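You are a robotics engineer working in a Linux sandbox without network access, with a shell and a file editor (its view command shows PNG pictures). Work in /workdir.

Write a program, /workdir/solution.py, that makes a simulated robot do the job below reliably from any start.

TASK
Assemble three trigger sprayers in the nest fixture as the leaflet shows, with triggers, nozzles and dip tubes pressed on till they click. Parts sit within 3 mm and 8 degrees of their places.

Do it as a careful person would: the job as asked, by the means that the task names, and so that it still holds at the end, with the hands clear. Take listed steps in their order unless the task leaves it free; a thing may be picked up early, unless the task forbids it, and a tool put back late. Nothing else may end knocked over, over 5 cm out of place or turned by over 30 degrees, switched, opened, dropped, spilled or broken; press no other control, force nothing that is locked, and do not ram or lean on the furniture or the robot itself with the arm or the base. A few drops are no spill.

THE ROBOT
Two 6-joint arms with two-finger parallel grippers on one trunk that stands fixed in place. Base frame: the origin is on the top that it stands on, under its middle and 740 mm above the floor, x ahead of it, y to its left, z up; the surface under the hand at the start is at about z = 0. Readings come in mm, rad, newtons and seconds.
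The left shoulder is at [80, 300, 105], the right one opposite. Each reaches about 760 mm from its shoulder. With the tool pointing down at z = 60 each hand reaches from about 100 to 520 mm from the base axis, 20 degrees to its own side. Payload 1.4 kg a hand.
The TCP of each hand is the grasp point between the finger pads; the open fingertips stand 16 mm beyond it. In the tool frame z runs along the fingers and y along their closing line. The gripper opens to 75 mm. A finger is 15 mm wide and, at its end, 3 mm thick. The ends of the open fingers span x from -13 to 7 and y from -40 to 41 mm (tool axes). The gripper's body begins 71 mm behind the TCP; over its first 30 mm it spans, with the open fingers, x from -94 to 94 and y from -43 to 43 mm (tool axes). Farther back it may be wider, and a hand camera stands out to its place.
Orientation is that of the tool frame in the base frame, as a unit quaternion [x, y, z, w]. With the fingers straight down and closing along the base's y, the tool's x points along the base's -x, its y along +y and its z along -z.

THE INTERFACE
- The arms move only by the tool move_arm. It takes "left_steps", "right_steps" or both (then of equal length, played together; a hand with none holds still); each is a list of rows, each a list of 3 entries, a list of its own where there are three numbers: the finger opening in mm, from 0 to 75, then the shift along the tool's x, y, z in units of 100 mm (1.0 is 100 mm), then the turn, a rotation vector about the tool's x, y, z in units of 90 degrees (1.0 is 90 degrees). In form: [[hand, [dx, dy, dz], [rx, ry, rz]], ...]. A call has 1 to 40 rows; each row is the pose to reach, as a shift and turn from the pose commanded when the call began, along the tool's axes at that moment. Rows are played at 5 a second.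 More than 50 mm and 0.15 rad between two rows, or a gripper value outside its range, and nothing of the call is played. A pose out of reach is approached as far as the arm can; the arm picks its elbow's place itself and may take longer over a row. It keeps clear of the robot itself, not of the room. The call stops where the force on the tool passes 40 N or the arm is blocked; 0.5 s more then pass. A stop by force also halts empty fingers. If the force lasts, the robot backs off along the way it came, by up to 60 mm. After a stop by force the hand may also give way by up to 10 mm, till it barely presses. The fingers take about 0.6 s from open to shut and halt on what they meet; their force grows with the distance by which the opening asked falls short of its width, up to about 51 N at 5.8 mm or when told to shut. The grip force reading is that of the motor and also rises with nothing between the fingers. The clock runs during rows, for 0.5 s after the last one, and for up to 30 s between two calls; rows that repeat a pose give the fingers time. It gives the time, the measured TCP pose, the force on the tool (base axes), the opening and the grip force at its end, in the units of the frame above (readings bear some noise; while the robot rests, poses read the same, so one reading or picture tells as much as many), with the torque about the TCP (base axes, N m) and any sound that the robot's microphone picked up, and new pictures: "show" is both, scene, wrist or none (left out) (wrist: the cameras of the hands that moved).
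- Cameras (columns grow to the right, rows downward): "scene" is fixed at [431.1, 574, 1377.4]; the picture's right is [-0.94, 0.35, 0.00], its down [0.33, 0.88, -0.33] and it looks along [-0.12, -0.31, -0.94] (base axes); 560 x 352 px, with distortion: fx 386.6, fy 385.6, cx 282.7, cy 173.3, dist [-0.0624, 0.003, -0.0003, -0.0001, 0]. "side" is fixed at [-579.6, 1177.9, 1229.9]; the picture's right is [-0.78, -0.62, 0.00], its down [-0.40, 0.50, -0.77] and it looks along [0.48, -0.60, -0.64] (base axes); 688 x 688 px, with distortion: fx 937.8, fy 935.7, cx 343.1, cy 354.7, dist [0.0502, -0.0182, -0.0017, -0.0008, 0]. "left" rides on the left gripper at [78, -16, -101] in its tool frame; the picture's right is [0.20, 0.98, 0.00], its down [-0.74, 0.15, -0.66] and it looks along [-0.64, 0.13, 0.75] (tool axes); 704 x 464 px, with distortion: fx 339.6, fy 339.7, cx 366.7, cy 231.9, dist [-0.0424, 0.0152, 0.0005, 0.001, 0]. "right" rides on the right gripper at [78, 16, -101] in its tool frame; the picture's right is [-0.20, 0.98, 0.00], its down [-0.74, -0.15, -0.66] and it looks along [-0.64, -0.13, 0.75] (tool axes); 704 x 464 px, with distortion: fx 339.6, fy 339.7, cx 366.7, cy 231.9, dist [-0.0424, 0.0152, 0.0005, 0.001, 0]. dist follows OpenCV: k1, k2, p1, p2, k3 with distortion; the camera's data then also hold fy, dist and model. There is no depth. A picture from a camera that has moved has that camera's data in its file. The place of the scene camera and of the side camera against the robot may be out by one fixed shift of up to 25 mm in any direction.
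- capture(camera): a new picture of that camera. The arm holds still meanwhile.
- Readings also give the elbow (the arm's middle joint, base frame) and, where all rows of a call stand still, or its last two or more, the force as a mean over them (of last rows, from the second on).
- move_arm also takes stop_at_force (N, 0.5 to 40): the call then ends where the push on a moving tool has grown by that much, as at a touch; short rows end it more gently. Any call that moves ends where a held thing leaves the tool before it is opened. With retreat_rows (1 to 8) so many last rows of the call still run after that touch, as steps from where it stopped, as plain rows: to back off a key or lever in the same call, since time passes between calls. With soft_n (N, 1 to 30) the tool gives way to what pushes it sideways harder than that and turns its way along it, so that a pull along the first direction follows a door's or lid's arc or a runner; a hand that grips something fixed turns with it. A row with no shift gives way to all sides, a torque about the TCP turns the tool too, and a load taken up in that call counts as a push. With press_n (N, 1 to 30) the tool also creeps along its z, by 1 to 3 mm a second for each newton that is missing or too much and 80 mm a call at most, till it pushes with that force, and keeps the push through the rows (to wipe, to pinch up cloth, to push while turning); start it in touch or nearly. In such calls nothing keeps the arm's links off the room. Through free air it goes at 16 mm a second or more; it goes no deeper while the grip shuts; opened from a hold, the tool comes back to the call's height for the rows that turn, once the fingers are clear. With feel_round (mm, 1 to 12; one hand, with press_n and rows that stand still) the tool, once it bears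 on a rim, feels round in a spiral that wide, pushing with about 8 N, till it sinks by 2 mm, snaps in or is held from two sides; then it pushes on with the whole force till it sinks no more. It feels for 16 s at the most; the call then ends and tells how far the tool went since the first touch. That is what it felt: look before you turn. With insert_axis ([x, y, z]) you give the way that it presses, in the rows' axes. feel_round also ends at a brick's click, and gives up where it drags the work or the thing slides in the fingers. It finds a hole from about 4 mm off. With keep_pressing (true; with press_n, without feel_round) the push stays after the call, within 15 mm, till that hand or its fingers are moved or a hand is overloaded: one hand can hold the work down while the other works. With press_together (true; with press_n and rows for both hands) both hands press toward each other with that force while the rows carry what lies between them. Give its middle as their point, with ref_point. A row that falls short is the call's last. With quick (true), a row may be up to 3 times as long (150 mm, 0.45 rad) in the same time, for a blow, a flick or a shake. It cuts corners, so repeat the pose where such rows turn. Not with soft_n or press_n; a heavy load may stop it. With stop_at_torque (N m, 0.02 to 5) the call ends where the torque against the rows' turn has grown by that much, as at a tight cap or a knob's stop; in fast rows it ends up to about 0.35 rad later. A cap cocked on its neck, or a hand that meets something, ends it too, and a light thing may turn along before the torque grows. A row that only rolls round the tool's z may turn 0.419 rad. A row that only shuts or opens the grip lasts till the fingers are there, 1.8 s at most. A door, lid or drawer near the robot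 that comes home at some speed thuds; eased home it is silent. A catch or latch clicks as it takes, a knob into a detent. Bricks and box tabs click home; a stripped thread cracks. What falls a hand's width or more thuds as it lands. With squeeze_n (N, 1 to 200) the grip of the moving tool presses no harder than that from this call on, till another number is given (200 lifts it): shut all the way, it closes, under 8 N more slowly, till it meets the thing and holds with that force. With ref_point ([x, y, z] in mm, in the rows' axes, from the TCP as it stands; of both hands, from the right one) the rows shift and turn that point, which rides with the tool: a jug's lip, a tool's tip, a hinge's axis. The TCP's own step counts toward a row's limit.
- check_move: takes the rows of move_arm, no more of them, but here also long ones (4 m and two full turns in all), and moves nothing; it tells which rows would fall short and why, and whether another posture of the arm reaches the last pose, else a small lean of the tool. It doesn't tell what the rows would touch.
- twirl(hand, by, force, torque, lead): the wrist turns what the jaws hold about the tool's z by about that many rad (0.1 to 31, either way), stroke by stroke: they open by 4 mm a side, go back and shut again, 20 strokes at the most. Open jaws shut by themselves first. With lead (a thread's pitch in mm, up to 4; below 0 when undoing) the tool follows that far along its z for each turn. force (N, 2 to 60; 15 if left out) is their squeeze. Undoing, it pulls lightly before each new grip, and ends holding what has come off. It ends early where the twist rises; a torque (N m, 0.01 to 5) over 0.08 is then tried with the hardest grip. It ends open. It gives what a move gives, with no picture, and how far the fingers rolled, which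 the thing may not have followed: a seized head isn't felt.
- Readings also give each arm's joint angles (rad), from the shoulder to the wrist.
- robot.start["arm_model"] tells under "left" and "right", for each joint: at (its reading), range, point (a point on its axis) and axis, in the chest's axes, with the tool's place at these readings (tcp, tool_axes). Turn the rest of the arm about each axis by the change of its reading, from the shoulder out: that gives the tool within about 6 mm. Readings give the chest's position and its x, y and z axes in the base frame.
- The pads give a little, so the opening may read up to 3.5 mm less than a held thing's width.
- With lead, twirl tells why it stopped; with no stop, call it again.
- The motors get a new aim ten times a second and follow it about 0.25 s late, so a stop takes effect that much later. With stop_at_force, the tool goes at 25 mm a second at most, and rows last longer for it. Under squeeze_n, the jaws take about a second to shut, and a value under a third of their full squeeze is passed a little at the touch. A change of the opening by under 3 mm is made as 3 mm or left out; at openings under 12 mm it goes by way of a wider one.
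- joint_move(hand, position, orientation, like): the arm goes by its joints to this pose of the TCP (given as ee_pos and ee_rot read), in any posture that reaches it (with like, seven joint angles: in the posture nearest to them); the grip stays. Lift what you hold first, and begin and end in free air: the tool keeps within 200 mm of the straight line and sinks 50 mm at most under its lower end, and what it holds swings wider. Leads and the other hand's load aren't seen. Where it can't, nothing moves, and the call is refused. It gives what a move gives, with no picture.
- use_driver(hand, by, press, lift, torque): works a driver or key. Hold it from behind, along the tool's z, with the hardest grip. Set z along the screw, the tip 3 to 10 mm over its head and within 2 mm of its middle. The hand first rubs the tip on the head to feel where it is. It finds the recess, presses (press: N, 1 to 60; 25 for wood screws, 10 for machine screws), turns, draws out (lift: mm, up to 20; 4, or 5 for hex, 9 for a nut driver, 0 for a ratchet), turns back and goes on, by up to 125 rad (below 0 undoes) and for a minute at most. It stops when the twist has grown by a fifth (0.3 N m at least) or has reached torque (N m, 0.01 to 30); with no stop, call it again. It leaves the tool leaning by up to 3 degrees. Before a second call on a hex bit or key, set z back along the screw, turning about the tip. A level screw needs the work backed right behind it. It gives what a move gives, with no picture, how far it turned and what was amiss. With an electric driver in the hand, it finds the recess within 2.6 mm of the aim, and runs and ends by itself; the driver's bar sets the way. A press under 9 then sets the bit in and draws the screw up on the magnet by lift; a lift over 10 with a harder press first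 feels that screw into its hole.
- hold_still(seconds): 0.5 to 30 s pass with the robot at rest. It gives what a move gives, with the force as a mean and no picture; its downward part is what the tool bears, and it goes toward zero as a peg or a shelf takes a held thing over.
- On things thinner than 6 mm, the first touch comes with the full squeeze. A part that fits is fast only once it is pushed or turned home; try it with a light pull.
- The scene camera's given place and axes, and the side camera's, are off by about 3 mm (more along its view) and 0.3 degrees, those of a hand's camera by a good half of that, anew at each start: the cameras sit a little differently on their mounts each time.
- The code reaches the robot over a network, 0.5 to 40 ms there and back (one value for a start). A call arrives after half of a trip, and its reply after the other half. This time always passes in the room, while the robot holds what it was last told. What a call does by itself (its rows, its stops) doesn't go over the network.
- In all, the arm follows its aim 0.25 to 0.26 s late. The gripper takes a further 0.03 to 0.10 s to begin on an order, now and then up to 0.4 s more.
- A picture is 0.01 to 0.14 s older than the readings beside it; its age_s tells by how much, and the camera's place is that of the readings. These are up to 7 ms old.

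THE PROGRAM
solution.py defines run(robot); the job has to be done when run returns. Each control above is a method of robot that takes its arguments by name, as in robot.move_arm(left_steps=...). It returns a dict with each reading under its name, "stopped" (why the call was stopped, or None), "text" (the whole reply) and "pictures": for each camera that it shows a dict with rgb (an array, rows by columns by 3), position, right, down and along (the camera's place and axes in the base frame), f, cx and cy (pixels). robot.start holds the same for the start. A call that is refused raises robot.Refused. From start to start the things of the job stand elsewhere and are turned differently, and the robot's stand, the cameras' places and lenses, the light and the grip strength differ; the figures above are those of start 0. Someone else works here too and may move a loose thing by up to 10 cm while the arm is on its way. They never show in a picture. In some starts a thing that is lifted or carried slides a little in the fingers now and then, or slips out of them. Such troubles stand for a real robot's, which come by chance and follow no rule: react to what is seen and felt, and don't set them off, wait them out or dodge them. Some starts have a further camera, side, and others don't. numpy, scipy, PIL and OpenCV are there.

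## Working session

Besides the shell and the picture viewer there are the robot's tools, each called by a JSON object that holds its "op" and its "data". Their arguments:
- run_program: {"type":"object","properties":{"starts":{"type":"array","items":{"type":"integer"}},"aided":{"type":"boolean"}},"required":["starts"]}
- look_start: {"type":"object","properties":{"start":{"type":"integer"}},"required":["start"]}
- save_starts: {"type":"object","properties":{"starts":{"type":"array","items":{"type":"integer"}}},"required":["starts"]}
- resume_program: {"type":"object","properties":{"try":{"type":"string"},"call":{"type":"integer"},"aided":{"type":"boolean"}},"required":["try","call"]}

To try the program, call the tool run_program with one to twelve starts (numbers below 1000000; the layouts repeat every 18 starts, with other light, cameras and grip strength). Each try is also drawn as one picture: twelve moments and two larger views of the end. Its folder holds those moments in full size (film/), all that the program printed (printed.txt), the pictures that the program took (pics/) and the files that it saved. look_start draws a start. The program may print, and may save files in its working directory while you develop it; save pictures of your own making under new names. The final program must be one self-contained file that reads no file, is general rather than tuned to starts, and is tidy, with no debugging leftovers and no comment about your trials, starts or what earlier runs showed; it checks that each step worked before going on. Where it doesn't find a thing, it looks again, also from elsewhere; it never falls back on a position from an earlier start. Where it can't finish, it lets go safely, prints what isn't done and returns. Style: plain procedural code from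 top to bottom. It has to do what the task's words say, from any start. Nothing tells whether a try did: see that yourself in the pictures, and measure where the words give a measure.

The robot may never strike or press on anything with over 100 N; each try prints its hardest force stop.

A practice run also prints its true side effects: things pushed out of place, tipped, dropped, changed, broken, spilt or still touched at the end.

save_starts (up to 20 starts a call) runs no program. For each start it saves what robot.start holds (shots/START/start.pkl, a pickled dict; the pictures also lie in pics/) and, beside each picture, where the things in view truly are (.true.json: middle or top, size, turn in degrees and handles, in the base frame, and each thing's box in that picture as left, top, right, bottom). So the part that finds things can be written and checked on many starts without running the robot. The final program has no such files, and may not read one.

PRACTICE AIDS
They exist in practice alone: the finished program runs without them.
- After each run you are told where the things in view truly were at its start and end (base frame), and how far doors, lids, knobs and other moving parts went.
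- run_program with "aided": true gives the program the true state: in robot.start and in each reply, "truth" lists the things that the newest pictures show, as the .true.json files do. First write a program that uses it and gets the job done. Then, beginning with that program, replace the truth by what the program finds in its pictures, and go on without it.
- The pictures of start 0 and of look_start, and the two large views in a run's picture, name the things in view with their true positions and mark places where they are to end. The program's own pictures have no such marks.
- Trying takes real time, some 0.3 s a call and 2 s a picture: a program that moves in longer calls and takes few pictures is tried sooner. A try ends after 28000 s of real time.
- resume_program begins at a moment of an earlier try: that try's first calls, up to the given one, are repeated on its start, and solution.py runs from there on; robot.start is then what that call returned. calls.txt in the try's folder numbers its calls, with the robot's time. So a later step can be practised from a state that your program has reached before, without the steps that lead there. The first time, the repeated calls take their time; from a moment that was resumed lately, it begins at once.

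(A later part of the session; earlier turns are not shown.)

View /workdir/view/a.png

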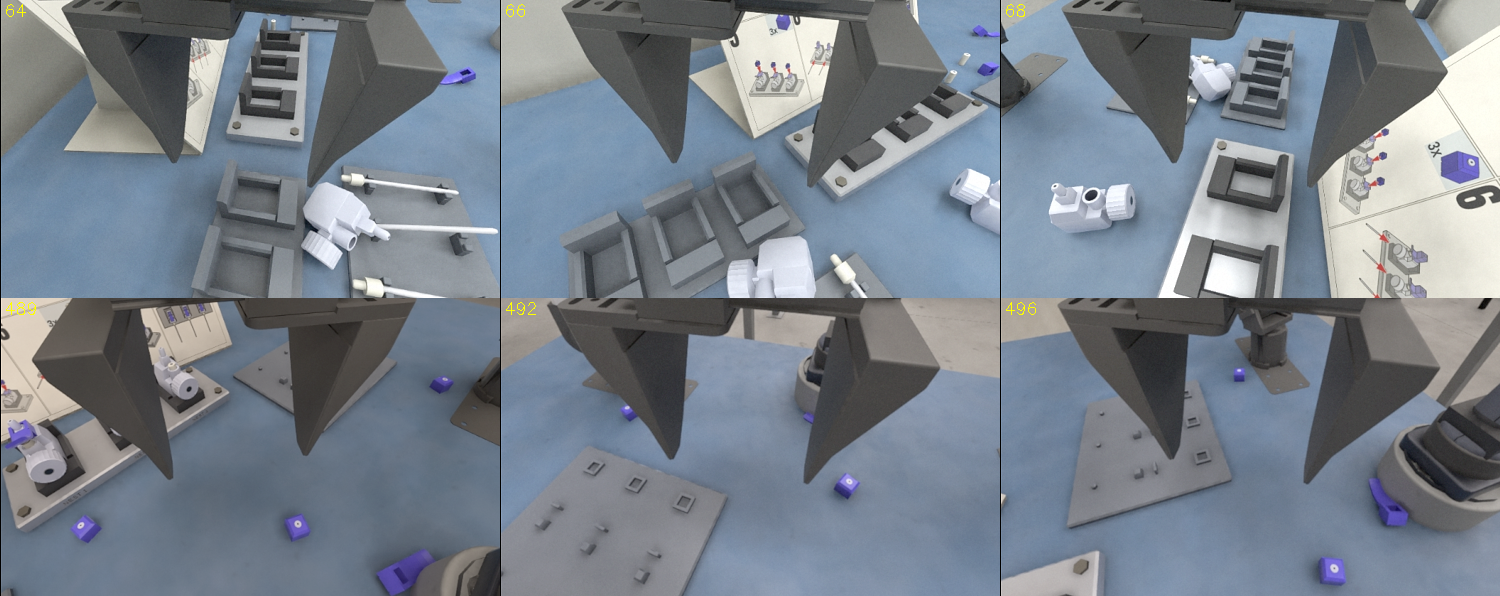

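```bash
cd /workdir; ls; wc -l src/*.py; cat dev/t22.py; cat dev/build.sh; cat dev/final.py
```

```text
dev
pics
runs
shots
solution.py
src
start0
view
    91 src/a_geom.py
   205 src/b_models.py
   265 src/c_arm.py
   362 src/d_see.py
   162 src/e_space.py
    73 src/f_find.py
   301 src/g_parts.py
   122 src/h_survey.py
   259 src/i_plan.py
   461 src/j_act.py
   116 src/k_run.py
  2417 total
from t14 import *
import off
src=open('src/g_parts.py').read().replace("    return tally / (whole","    TAL[:]=[tally/whole]\n    return tally / (whole").replace("                if part.belief > best.belief and","                SHOW(job,part,level)\n                if part.belief > best.belief and"); off.TAL=[0]; exec(src,vars(off))
def SHOW(job,p,level):
    pts=apply(p.pose,p.shape.points); ab=pts[:,2]-job.floor[cells_of(pts)]; ALL.append(p)
    print('  ',middle_of(p).round(),p.pose[2,:3],level,round(p.belief,2),off.TAL[0],possible(job,p),round(ab.min(),1),round(np.percentile(ab,6),1))
off.SHOW=SHOW; ims=[]
for run,ck,S,kind,P in (('030_start171',105,[64,66,68],'body',[354,395,22.]),('030_start163',530,[489,492,496],'trigger',[51,-19,8.])):
    job=ckjob(run,ck); ALL=[]
    if not missing(job,kind): job.parts.remove(min((p for p in job.parts if p.kind==kind),key=lambda p:length(p.pose[:3,3]-P)))
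    W=views_at(run,S,job); signs={id(v.rgb):evidence(v,kind,job.furniture+job.parts) for v in W}
    off.identify(job,W,signs,kind,np.array(P)); b=max(ALL,key=lambda p:p.belief); ims+=[overlay(v,[b],250,crop=[b]) for v in W]
mont(ims,6,'view/a.png')
#!/bin/sh
cd /workdir; cat src/*.py "$@" dev/wrap.py > solution.py
"""src/*.py -> solution.py without the development notes"""
import glob,re,ast
s=''.join(open(f).read() for f in sorted(glob.glob('/workdir/src/*.py')))
s=re.sub(r'^ *(note\(|job\.debug\.append).*\n','',s,flags=re.M).replace(' debug=[],','')
s=re.sub(r'\n+(# -{20,})',r'\n\n\n\1',s)
s=re.sub(r'\n{4,}','\n\n\n',s)
tree=ast.parse(s); assert 'note' not in s and 'debug' not in s
open('/workdir/solution.py','w').write(s)
L=s.split('\n'); print(len(L),'lines; too long:',[i+1 for i,l in enumerate(L) if len(l)>100])
names=[n.name for n in tree.body if isinstance(n,ast.FunctionDef)]+[x.id for n in tree.body if isinstance(n,ast.Assign) for t in n.targets for x in ast.walk(t) if isinstance(x,ast.Name)]
print('unused',[n for n in names if len(re.findall(r'\b%s\b'%n,s))<2],'twice',{n for n in names if names.count(n)>1})
for f in ast.walk(tree):
    if isinstance(f,ast.FunctionDef):
        st={x.id for x in ast.walk(f) if isinstance(x,ast.Name) and isinstance(x.ctx,ast.Store)}|{a.arg for a in f.args.args}
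        ld={x.id for x in ast.walk(f) if isinstance(x,ast.Name) and isinstance(x.ctx,ast.Load)}
        if st-ld-{'_'}: print('unused local',f.name,st-ld-{'_'})
        if st&set(names): print('shadows',f.name,st&set(names))
```

```bash
cd /workdir; cat src/g_parts.py src/h_survey.py
```

```text
# ---------------------------------------------------------------- finding the parts

def resting(kind, *turns):
    """Poses of a part on the floor with its middle over the origin, from (pitch, roll) pairs."""
    form = SHAPES[kind]
    poses = np.array([turn(Y, pitch * DEG) @ turn(X, roll * DEG) for pitch, roll in turns])
    poses = poses @ shift(*-form.middle)
    return shift(z=-apply(poses, form.corners)[..., Z].min(1)) @ poses


RESTS = {"body": resting("body", (0, 0), (-27.3, 0), (2.2, 90), (2.2, -90), (90, 0), (-90, 0)),
         "tube": resting("tube", (-2.6, 0), (0, 0)),
         "trigger": resting("trigger", (-33.5, 0), (0, 90), (0, -90), (15.5, 180), (0, 0), (90, 0)),
         "nozzle": resting("nozzle", (0, 0), (90, 0), (0, 180)),
         "piston": resting("piston", (0, 0), (90, 0))}
LEANS = {kind: resting(kind, *[(pitch, roll) for pitch in range(-75, 76, 15) for roll in rolls])
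         for kind, rolls in (("body", range(0, 360, 45)), ("trigger", range(0, 360, 30)),
                             ("nozzle", (0, 45, 135, 180)), ("piston", (0,)), ("tube", (0,)))}
LIKELY, SURE = 0.36, 0.55       # degrees of belief in a part


def own_colour(kind):
    return "violet" if kind in VIOLET else "light"


def unlike_fixture(view, kind, known):
    """Where on the fixture a light part stands out: over the dark pockets, or by its hue."""
    whole, nests, bolts = ([Record(pose=thing.pose, shape=Record(solids=thing.shape.solids[a:b]))
                            for thing in known if thing.kind == "fixture"]
                           for a, b in ((0, None), (1, -4), (-4, None)))
    whole, dark = (cv2.erode(silhouette(view, solids).astype(np.uint8), None, iterations=4) > 0
                   for solids in (whole, nests))
    bare = whole & view.clear & ~silhouette(view, bolts + [t for t in known if t.kind in RESTS], 4)
    hues = view.colours["yellow"][bare & (view.colours["light"] > 128)]
    if not len(hues):
        return bare
    hue = view.colours["yellow"] - np.median(hues)
    return bare & (dark | (hue < -25 if kind == "body" else hue > 20))


def evidence(view, kind, known):
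    """For each pixel: above 0 where it speaks for a new part of this kind, below where against."""
    known = [thing for thing in known if in_sight(view, thing)]
    colour = view.colours[own_colour(kind)] / np.float32(255)
    if kind in VIOLET:
        alike = silhouette(view, [t for t in known if t.kind in (*VIOLET, "leaflet")], 2)
    else:
        alike = silhouette(view, [t for t in known if t.kind not in (*VIOLET, *TRAYS)], 2)
        alike &= ~unlike_fixture(view, kind, known)
        plain = np.maximum(view.colours["solid"] / np.float32(255) - view.colours["violet"] / 128, 0)
        colour = np.maximum(colour, 0.8 * plain * ~silhouette(view, known, 2))
    signs = 2 * colour - 1
    return np.where(alike, np.minimum(signs, 0.1), signs).astype(np.float32)


def unhidden(view, points, known):
    shown = np.ones(len(points), bool)
    for thing in known:
        if in_sight(view, thing):
            shown &= ~hidden(thing, view.pose[:3, 3], points, 0)
    return shown


def clearest_views(views, place, known, count):
    """The views that show a place best, and from different sides."""
    points = place + 10 * BALL * [1, 1, 0.4]
    weights = np.array([view_weight(view, points).mean() for view in views])
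    for k in np.flatnonzero(weights):
        weights[k] = (view_weight(views[k], points) * unhidden(views[k], points, known)).mean()
    sides = unit(np.array([view.pose[:3, 3] for view in views]) - place)
    chosen = []
    while len(chosen) < count and weights.max() > 0.08:
        k = weights.argmax()
        chosen.append(views[k])
        weights = weights * np.minimum(1, 0.6 + length(sides - sides[k])) * (np.arange(len(views)) != k)
    return chosen


def likely_places(job, views, signs, kind, fresh):
    """Places where the pictures agree on something of the part's colour, best first."""
    points = table_grid(3)
    height, size = {"body": (22, 7), "tube": (13, 2), "piston": (9, 1)}.get(kind, (8, 2))
    points[..., Z] = job.floor[cells_of(points)]
    on_table = (job.table[cells_of(points)] & (points[..., Z] < 56)).ravel()
    points[..., Z] += np.where((points[..., Z] < 2) & (kind == "tube"), 5, height)
    flat = points.reshape(-1, 3)
    marks = [value_at(signs[id(view.rgb)] * view.clear, pixels(view, flat)) for view in views]
    some = np.flatnonzero((np.max(marks[-fresh:], 0) > 0.3) & on_table)
    total, weight = np.zeros((2, len(flat)))
    for view, mark in zip(views, marks):
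        share = view_weight(view, flat[some]) ** 2
        share[share > 0] *= unhidden(view, flat[some][share > 0], job.furniture + job.parts)
        total[some] += share * (mark[some] + 0.3)
        weight[some] += share
    votes = cv2.GaussianBlur((total / (weight + 0.08)).clip(0).reshape(points.shape[:2]), (0, 0),
                             size / 2)
    places = []
    while votes.max() > 0.3 and len(places) < 12:
        places.append(flat[votes.argmax()])
        votes[length((points - places[-1])[..., :2]) < 12 + 3 * size] = 0
    return places


def edge_layers(view, signs, low, high):
    """Part of a picture as edge strengths in eight directions, and its colour's evidence."""
    size = tuple((high - low).tolist())

    def cut(image):
        return cv2.warpAffine(image, np.array([[1.0, 0, -low[0]], [0, 1, -low[1]]]), size)

    gx, gy = cut(view.gx).astype(np.float32), cut(view.gy).astype(np.float32)
    rises = [length(gx * np.cos(a) + gy * np.sin(a)) for a in np.arange(8) * np.pi / 8]
    layers = []
    for k in range(8):
        power = np.maximum(rises[k] - 1.5 * rises[k - 4] - view.grain, 0)
        layers.append(power / (power + 8 * view.grain))
    return np.array([cv2.GaussianBlur(cv2.dilate(layer, None), (0, 0), 1)
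                     for layer in [*layers, cut(signs)]]), cut


def guesses(job, views, signs, kind, place, rests):
    """For each turn and rest, the pose near a place that best matches the pictures; best first."""
    form = SHAPES[kind]
    yaws = turn(Z, np.arange(0, 360, 4 if kind == "tube" else 10) * DEG)
    poses = (yaws[:, None] @ rests).reshape(-1, 4, 4)
    poses = shift(*place[:2], job.floor[cells_of(place)]) @ poses
    x, y, step = {"body": (22, 22, 2.2), "tube": (54, 3.6, 1.8),
                  "trigger": (18, 18, 1.8)}.get(kind, (9.6, 9.6, 1.2))
    moves = apply(yaws.repeat(len(rests), 0),
                  np.mgrid[-x:x + 1:step, -y:y + 1:step, 0:1].reshape(3, -1).T)
    lower = cv2.erode(job.floor, None, iterations=5)
    level, upper = (heights[cells_of(place + moves)].astype(float)
                    for heights in (lower, cv2.dilate(lower, None, iterations=7)))
    if np.any(upper > level + 1):
        moves, level = np.hstack([moves, moves]), np.hstack([level, upper])
    moves[..., Z] = level - job.floor[cells_of(place)] + 8 * (level == 6) * (kind == "tube")
    order = np.random.default_rng(0).permutation(len(form.points))
    scores = np.zeros(moves.shape[:2])
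    for view in views:
        toward = unit((inv(poses) @ view.pose)[:, :3, 3] - form.middle)
        a, b = toward @ form.n1[order].T, toward @ form.n2[order].T
        shows = (a * b < 0) | (form.sharp[order] & (np.minimum(a, b) > 0.12))
        index = order[np.argsort(~shows, 1, kind="stable")[:, :70]]
        spots = pixels(view, apply(poses, form.points[index]))
        ahead = pixels(view, apply(poses, (form.points + form.along)[index])) - spots
        layer = np.rint(np.arctan2(ahead[..., 0], -ahead[..., 1]) * 8 / np.pi).astype(int) % 8
        middles = apply(poses, [form.middle])
        slides = np.rint(pixels(view, middles + moves) - pixels(view, middles)).astype(int)
        spots = np.rint(spots).astype(int)
        low = spots.min((0, 1)) + slides.min((0, 1))
        high = spots.max((0, 1)) + slides.max((0, 1)) + 1
        layers, cut = edge_layers(view, signs[id(view.rgb)], low, high)
        around = place + 0.5 * form.radius * BALL * [1, 1, 0]
        front = [t for t in job.furniture + job.parts if t.kind in (*RESTS, "body tray", "fixture")
                 and hidden(t, view.pose[:3, 3], around, 0).any()]
        clear = cut((view.clear & ~silhouette(view, front)).astype(np.uint8))
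        layers = np.where(clear, layers[:8] + 0.25 * layers[8], 0.25).astype(np.float32)
        stride = [1, high[0] - low[0]]
        cells = (layer * clear.size + (spots - low) @ stride).astype(np.int32)
        weight = 0.2 + view_weight(view, place + 10 * BALL).mean()
        for k in range(len(poses)):
            scores[k] += weight * layers.take(cells[k, :, None] + slides[k] @ stride).mean(0)
    best = moves[np.arange(len(poses)), scores.argmax(1)]
    return (shift(*best.T) @ poses)[np.argsort(-scores.max(1))]


def difference(kind, A, B):
    """The angle between two poses of a part, as far as its symmetry lets it show."""
    if kind == "nozzle":
        return np.min([angle_between(A, B @ turn(Z, k * np.pi / 2)) for k in range(4)], 0)
    if kind in ("piston", "tube"):
        axis = Z if kind == "piston" else X
        return np.arccos(np.clip((A[..., :3, axis] * B[..., :3, axis]).sum(-1), -1, 1))
    return angle_between(A, B)


def belief(views, part, known, signs=None):
    """How well the pictures bear a part out.

    That is the share of its edges that show, less the shares of wrong colour within it,
    of its own colour round it, and of edges within it that it doesn't have. The last tells
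    little where mere shading rivals the outline: on a tube, or a piston on the pale plate.
    """
    others = [thing for thing in known if thing is not part]
    tally, whole, seen = np.zeros(4), np.full(4, 1e-6), False
    for found in all_edges(views, [part], others, 1.5):
        view, nearest = found.view, np.abs(found.offsets).min(1)
        seen |= value_at(view.clear, pixels(view, apply(part.pose, part.shape.points)))
        inside = silhouette(view, [part]).astype(np.uint8)
        wider = cv2.dilate(inside, None, iterations=2)
        rim = (cv2.dilate(inside, None, iterations=5) > wider) & view.clear
        rows, columns = np.nonzero(wider)
        far = length((inv(view.pose) @ part.pose @ shift(*part.shape.middle))[:3, 3])
        points = apply(view.pose, rays(view, np.column_stack([columns, rows])) * far)
        shown = unhidden(view, points, others) & view.clear[rows, columns]
        spots = rows[shown], columns[shown]
        core = cv2.erode(inside, None)[spots] > 0
        lacking = view.colours["violet" if part.kind in VIOLET else "solid"][spots] < 100
        lacking |= (view.colours["violet"][spots] > 128) & (part.kind not in VIOLET)
        lacking &= (view.colours["light"][spots] < 128) | (part.kind != "nozzle")
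        drawn = np.zeros_like(inside)
        drawn[tuple(np.rint(found.spots[nearest < 2]).astype(int).T[::-1])] = 1
        stray = core & (cv2.dilate(drawn, None, iterations=2)[spots] == 0)
        energy = length(view.gx[spots]) ** 2 + length(view.gy[spots]) ** 2
        own = signs[id(view.rgb)] if signs else evidence(view, part.kind, others)
        tally += (found.span @ (nearest < 0.9), lacking[core].sum(), (own[rim] > 0.3).sum(),
                  energy[stray].sum())
        whole += found.span.sum(), core.sum(), rim.sum(), energy.sum()
    faint = part.kind == "piston" and abs(middle_of(part)[Z] - PLATE - 7) < 5
    return tally / (whole + [4, 0, 0, 0]) @ [min(1, np.mean(seen) / 0.6), -1, -1,
                                             0 if part.kind == "tube" else -0.2 if faint else -1]


def fit_part(views, kind, pose, known, level, signs=None):
    """Refine a guess, either freely or keeping its height and tilt, and judge the result."""
    part = new_thing(kind, pose, 4, 0.15)
    if level:
        part.firm = np.diag(np.array([6, 6, 0.3, 0.003, 0.003, 0.2]) ** -2.0)
    loose = [Record(**{**vars(view), "home": view.pose, "firm": view.firm / 6}) for view in views]
    adjust(loose, [part], (6 if kind in VIOLET else 3.5, 3.5, 2.5, 2), known)
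    part.level, part.belief = level, belief(loose, part, known, signs) + 0.05 * level
    return part


def possible(job, part):
    """Whether the part lies on something, and not in it."""
    points = apply(part.pose, part.shape.points)
    above = points[:, Z] - job.floor[cells_of(points)]
    depths = np.max([np.full(len(points), -9.0)] + [
        depth_in(planes, apply(inv(other.pose), points)) for other in job.parts if other is not part
        for planes in other.shape.planes], 0)
    return (min(above.min(), -depths.max()) < 2.5 and np.percentile(above, 6) > -2.5
            and np.mean(depths > -0.5) < 0.2)


def identify(job, views, signs, kind, place):
    """The part of this kind that best explains the pictures at a place, with its belief."""
    known = job.furniture + job.parts
    best = Record(belief=0.0)
    for rests in (RESTS[kind], LEANS[kind]):
        poses = guesses(job, views, signs, kind, place, rests)
        for _ in range(4):
            for level in (True, False) if rests is RESTS[kind] and kind != "tube" else (False,):
                part = fit_part(views, kind, poses[0], known, level, signs)
                if part.belief > best.belief and possible(job, part):
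                    best = part
            if best.belief > 0.75 and best.pose[Z, Z] > 0.8:
                return best
            alike = length(poses[:, Z, :3] - poses[0, Z, :3]) < 0.1
            poses = poses[(difference(kind, poses, poses[0]) > 25 * DEG)
                          & ~(alike & (kind == "nozzle") & (abs(poses[0, Z, Z]) > 0.9))]
        if not 0.12 < best.belief < 0.6:
            break
    return best


def missing(job, kind):
    return 3 - sum(part.kind == kind for part in job.parts)


def find_racked_tubes(job, views):
    for rack in [thing for thing in job.furniture if thing.kind == "rack"]:
        for y in (-48, 0, 48):
            known, hub = job.furniture + job.parts, apply(rack.pose, [(50, y, 20)])[0]
            near = clearest_views(views, hub, known, 3)
            tube = fit_part(near, "tube", rack.pose @ shift(63.3, y, 20), known, True)
            note("racked", 0, 0, (inv(rack.pose) @ tube.pose)[X, 3], tube.belief)
            if tube.belief > 0.4 and missing(job, "tube") and possible(job, tube):
                job.parts.append(tube)


def find_parts(job, views, kind, fresh, bar):
    """Add the unknown parts of a kind that show in the last fresh views.

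    A find's belief has to pass the bar, and by more where earlier finds proved mistaken.
    """
    tried, finds = [], []
    if kind == "tube" and missing(job, kind):
        find_racked_tubes(job, views)
    while missing(job, kind):
        known = job.furniture + job.parts
        signs = {id(view.rgb): evidence(view, kind, known) for view in views}
        for place in likely_places(job, views, signs, kind, fresh):
            near = clearest_views(views, place, known, 3)
            if near and all(length(place - other) > 8 for other in tried):
                tried.append(place)
                part = identify(job, near, signs, kind, place)
                part.belief -= 0.08 * (len(near) == 1)
                if part.belief > LIKELY:
                    part.belief -= 0.1 * sum(length((place - at)[:2]) < 20 for at in job.mistakes)
                    finds.append(part)
                note("candidate", kind, place, len(near), part.belief)
                if part.belief > SURE:
                    break
        finds = sorted((part for part in finds if part.belief > bar and possible(job, part)),
                       key=lambda part: part.belief)
        if not finds:
            return
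        job.parts.append(finds.pop())


# ---------------------------------------------------------------- looking round

SWEEP = ([(swing, 260, 135, 0, 0, 75) for swing in (50, 20, -10, -35, -60)]
         + [(swing, 270, 150, 8, roll, opening) for swing, roll, opening in
            ((-55, -50, 45), (-30, 50, 45), (-15, -70, 15), (10, 70, 15), (35, -50, 30))])
OUTLOOKS = [(swing, out, up, lean, roll) for swing in range(-90, 131, 20)
            for out, up, lean in ((150, 130, -20), (190, 135, -25), (200, 160, 0), (280, 110, -12),
                                  (330, 135, 3), (400, 115, 5), (470, 125, 18), (520, 120, 28))
            for roll in (-100, -50, 0, 50, 100)]
MIDDLE = (250, 150, 0)          # of the table in front of the robot
FURNITURE = ("leaflet", "parts tray", "fixture", "rack", "body tray")


def look(job, arm):
    set_fingers(job, arm, arm.opening, 1, show="wrist")
    return new_view(arm, job.reply["pictures"][arm.name])


def search_area(job, places, size):
    """Points over the table, each with a wish to see it that fades away from the places."""
    points = table_grid(20).reshape(-1, 3)
    points[:, Z] = job.floor[cells_of(points)] + 8.0
    shoulder = np.hypot(points[:, X] - 60, np.abs(points[:, Y]) - 300)
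    points = points[(points[:, Z] < 64) & (shoulder < 680) & (shoulder > 70)]
    far = length(points[:, None] - places).min(1)
    return Record(points=points, wish=1 / (1 + (far / size) ** 4))


def coverage(area, view, known=()):
    """How surely a view shows each point of the area, past the known things."""
    shown = np.clip(1.6 * view_weight(view, area.points), 0, 0.85)
    shown[shown > 0] *= unhidden(view, area.points[shown > 0], known)
    return shown


def mark_seen(job, area, view):
    area.wish *= 1 - coverage(area, view, job.furniture + job.parts)


def look_further(job, area):
    """Take the picture that shows most of what is still to be seen."""
    maps, known = np.maximum(obstacles(job), 80), job.furniture + job.parts
    options = []
    for arm in job.arms:
        q = np.array([posture(arm, *outlook) for outlook in OUTLOOKS])
        q = q[leeway(arm, q) > 0.08]
        for goal in q[headroom(maps, arm, q, 75)[:, -1] > 5]:
            view = Record(**{**vars(arm.sample), "pose": hand_at(arm, goal) @ arm.mount})
            wish = area.wish / (3000 + np.abs(goal - arm.q) @ LEVERS + 600 * arm.parked)
            options.append(Record(arm=arm, goal=goal, view=view, wish=wish))
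    options.sort(key=lambda option: -coverage(area, option.view) @ option.wish)
    best = max(options[:12], key=lambda option: coverage(area, option.view, known) @ option.wish)
    area.wish *= 1 - 0.4 * coverage(area, best.view)
    travel(job, best.arm, best.goal, 75)
    view = look(job, best.arm)
    mark_seen(job, area, view)
    return view


def take_stock(job, views, fresh):
    """Find what isn't known yet, and calibrate the arms on all that is."""
    count = len(job.furniture)
    for kind in FURNITURE:
        if all(thing.kind != kind for thing in job.furniture):
            job.furniture += filter(None, [find_furniture(views, job.furniture, kind)])
    fixed = [thing for thing in job.furniture if thing.kind in FURNITURE[1:]]
    scopes = (14, 9, 6, 3.5, 2.5, 2) if len(job.furniture) > count else (6, 3.5, 2)
    adjust(views, fixed + job.parts, scopes, job.furniture, job.arms)
    if len(job.furniture) > count:
        leaflet = [thing for thing in job.furniture if thing.kind == "leaflet"]
        adjust(views, leaflet, (14, 8, 5), job.furniture, steady=True)
    job.floor, job.table = height_map(job.furniture), table_top(views)
    for kind in RESTS:
        find_parts(job, views, kind, fresh, LIKELY)
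    adjust(views, fixed + job.parts, (3.5, 2.5, 2), job.furniture, job.arms)
    job.floor = height_map(job.furniture)


def survey(job):
    """Sweep both cameras over the table, then look further until everything is found."""
    for arm in job.arms:
        follow(job, arm, [posture(arm, 0, 260, 150, 5), posture(arm, *PARKED)], rest=0)
        arm.parked = True
    views = []
    for arm in job.arms:
        own = []
        for *outlook, opening in SWEEP:
            travel(job, arm, posture(arm, *outlook), opening)
            own.append(look(job, arm))
        fit_mount(arm, own[::2])
        rough_calibration(arm, own)
        arm.sample = own[0]
        views += own
    take_stock(job, views, len(views))
    area = search_area(job, [MIDDLE], 520)
    for view in views:
        mark_seen(job, area, view)
    for _ in range(6):
        note("stock", [t.kind for t in job.furniture], [missing(job, kind) for kind in RESTS])
        if len(job.furniture) > len(FURNITURE) and not any(missing(job, kind) for kind in RESTS):
            break
        views += [look_further(job, area) for _ in range(4)]
        take_stock(job, views, 4)


def search(job, kind, places, size, views):
    """Look for the missing parts of a kind, near the places first.

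    A sure find ends it at once; the doubtful ones get their turn after every four looks.
    """
    views, area = list(views), search_area(job, places, size)
    for view in views:
        mark_seen(job, area, view)
    for count in range(21):
        if count and missing(job, kind):
            views.append(look_further(job, area))
        if count % 4:
            find_parts(job, views, kind, 1, SURE)
        elif views:
            find_parts(job, views, kind, len(views), SURE - 0.03 * count)
```

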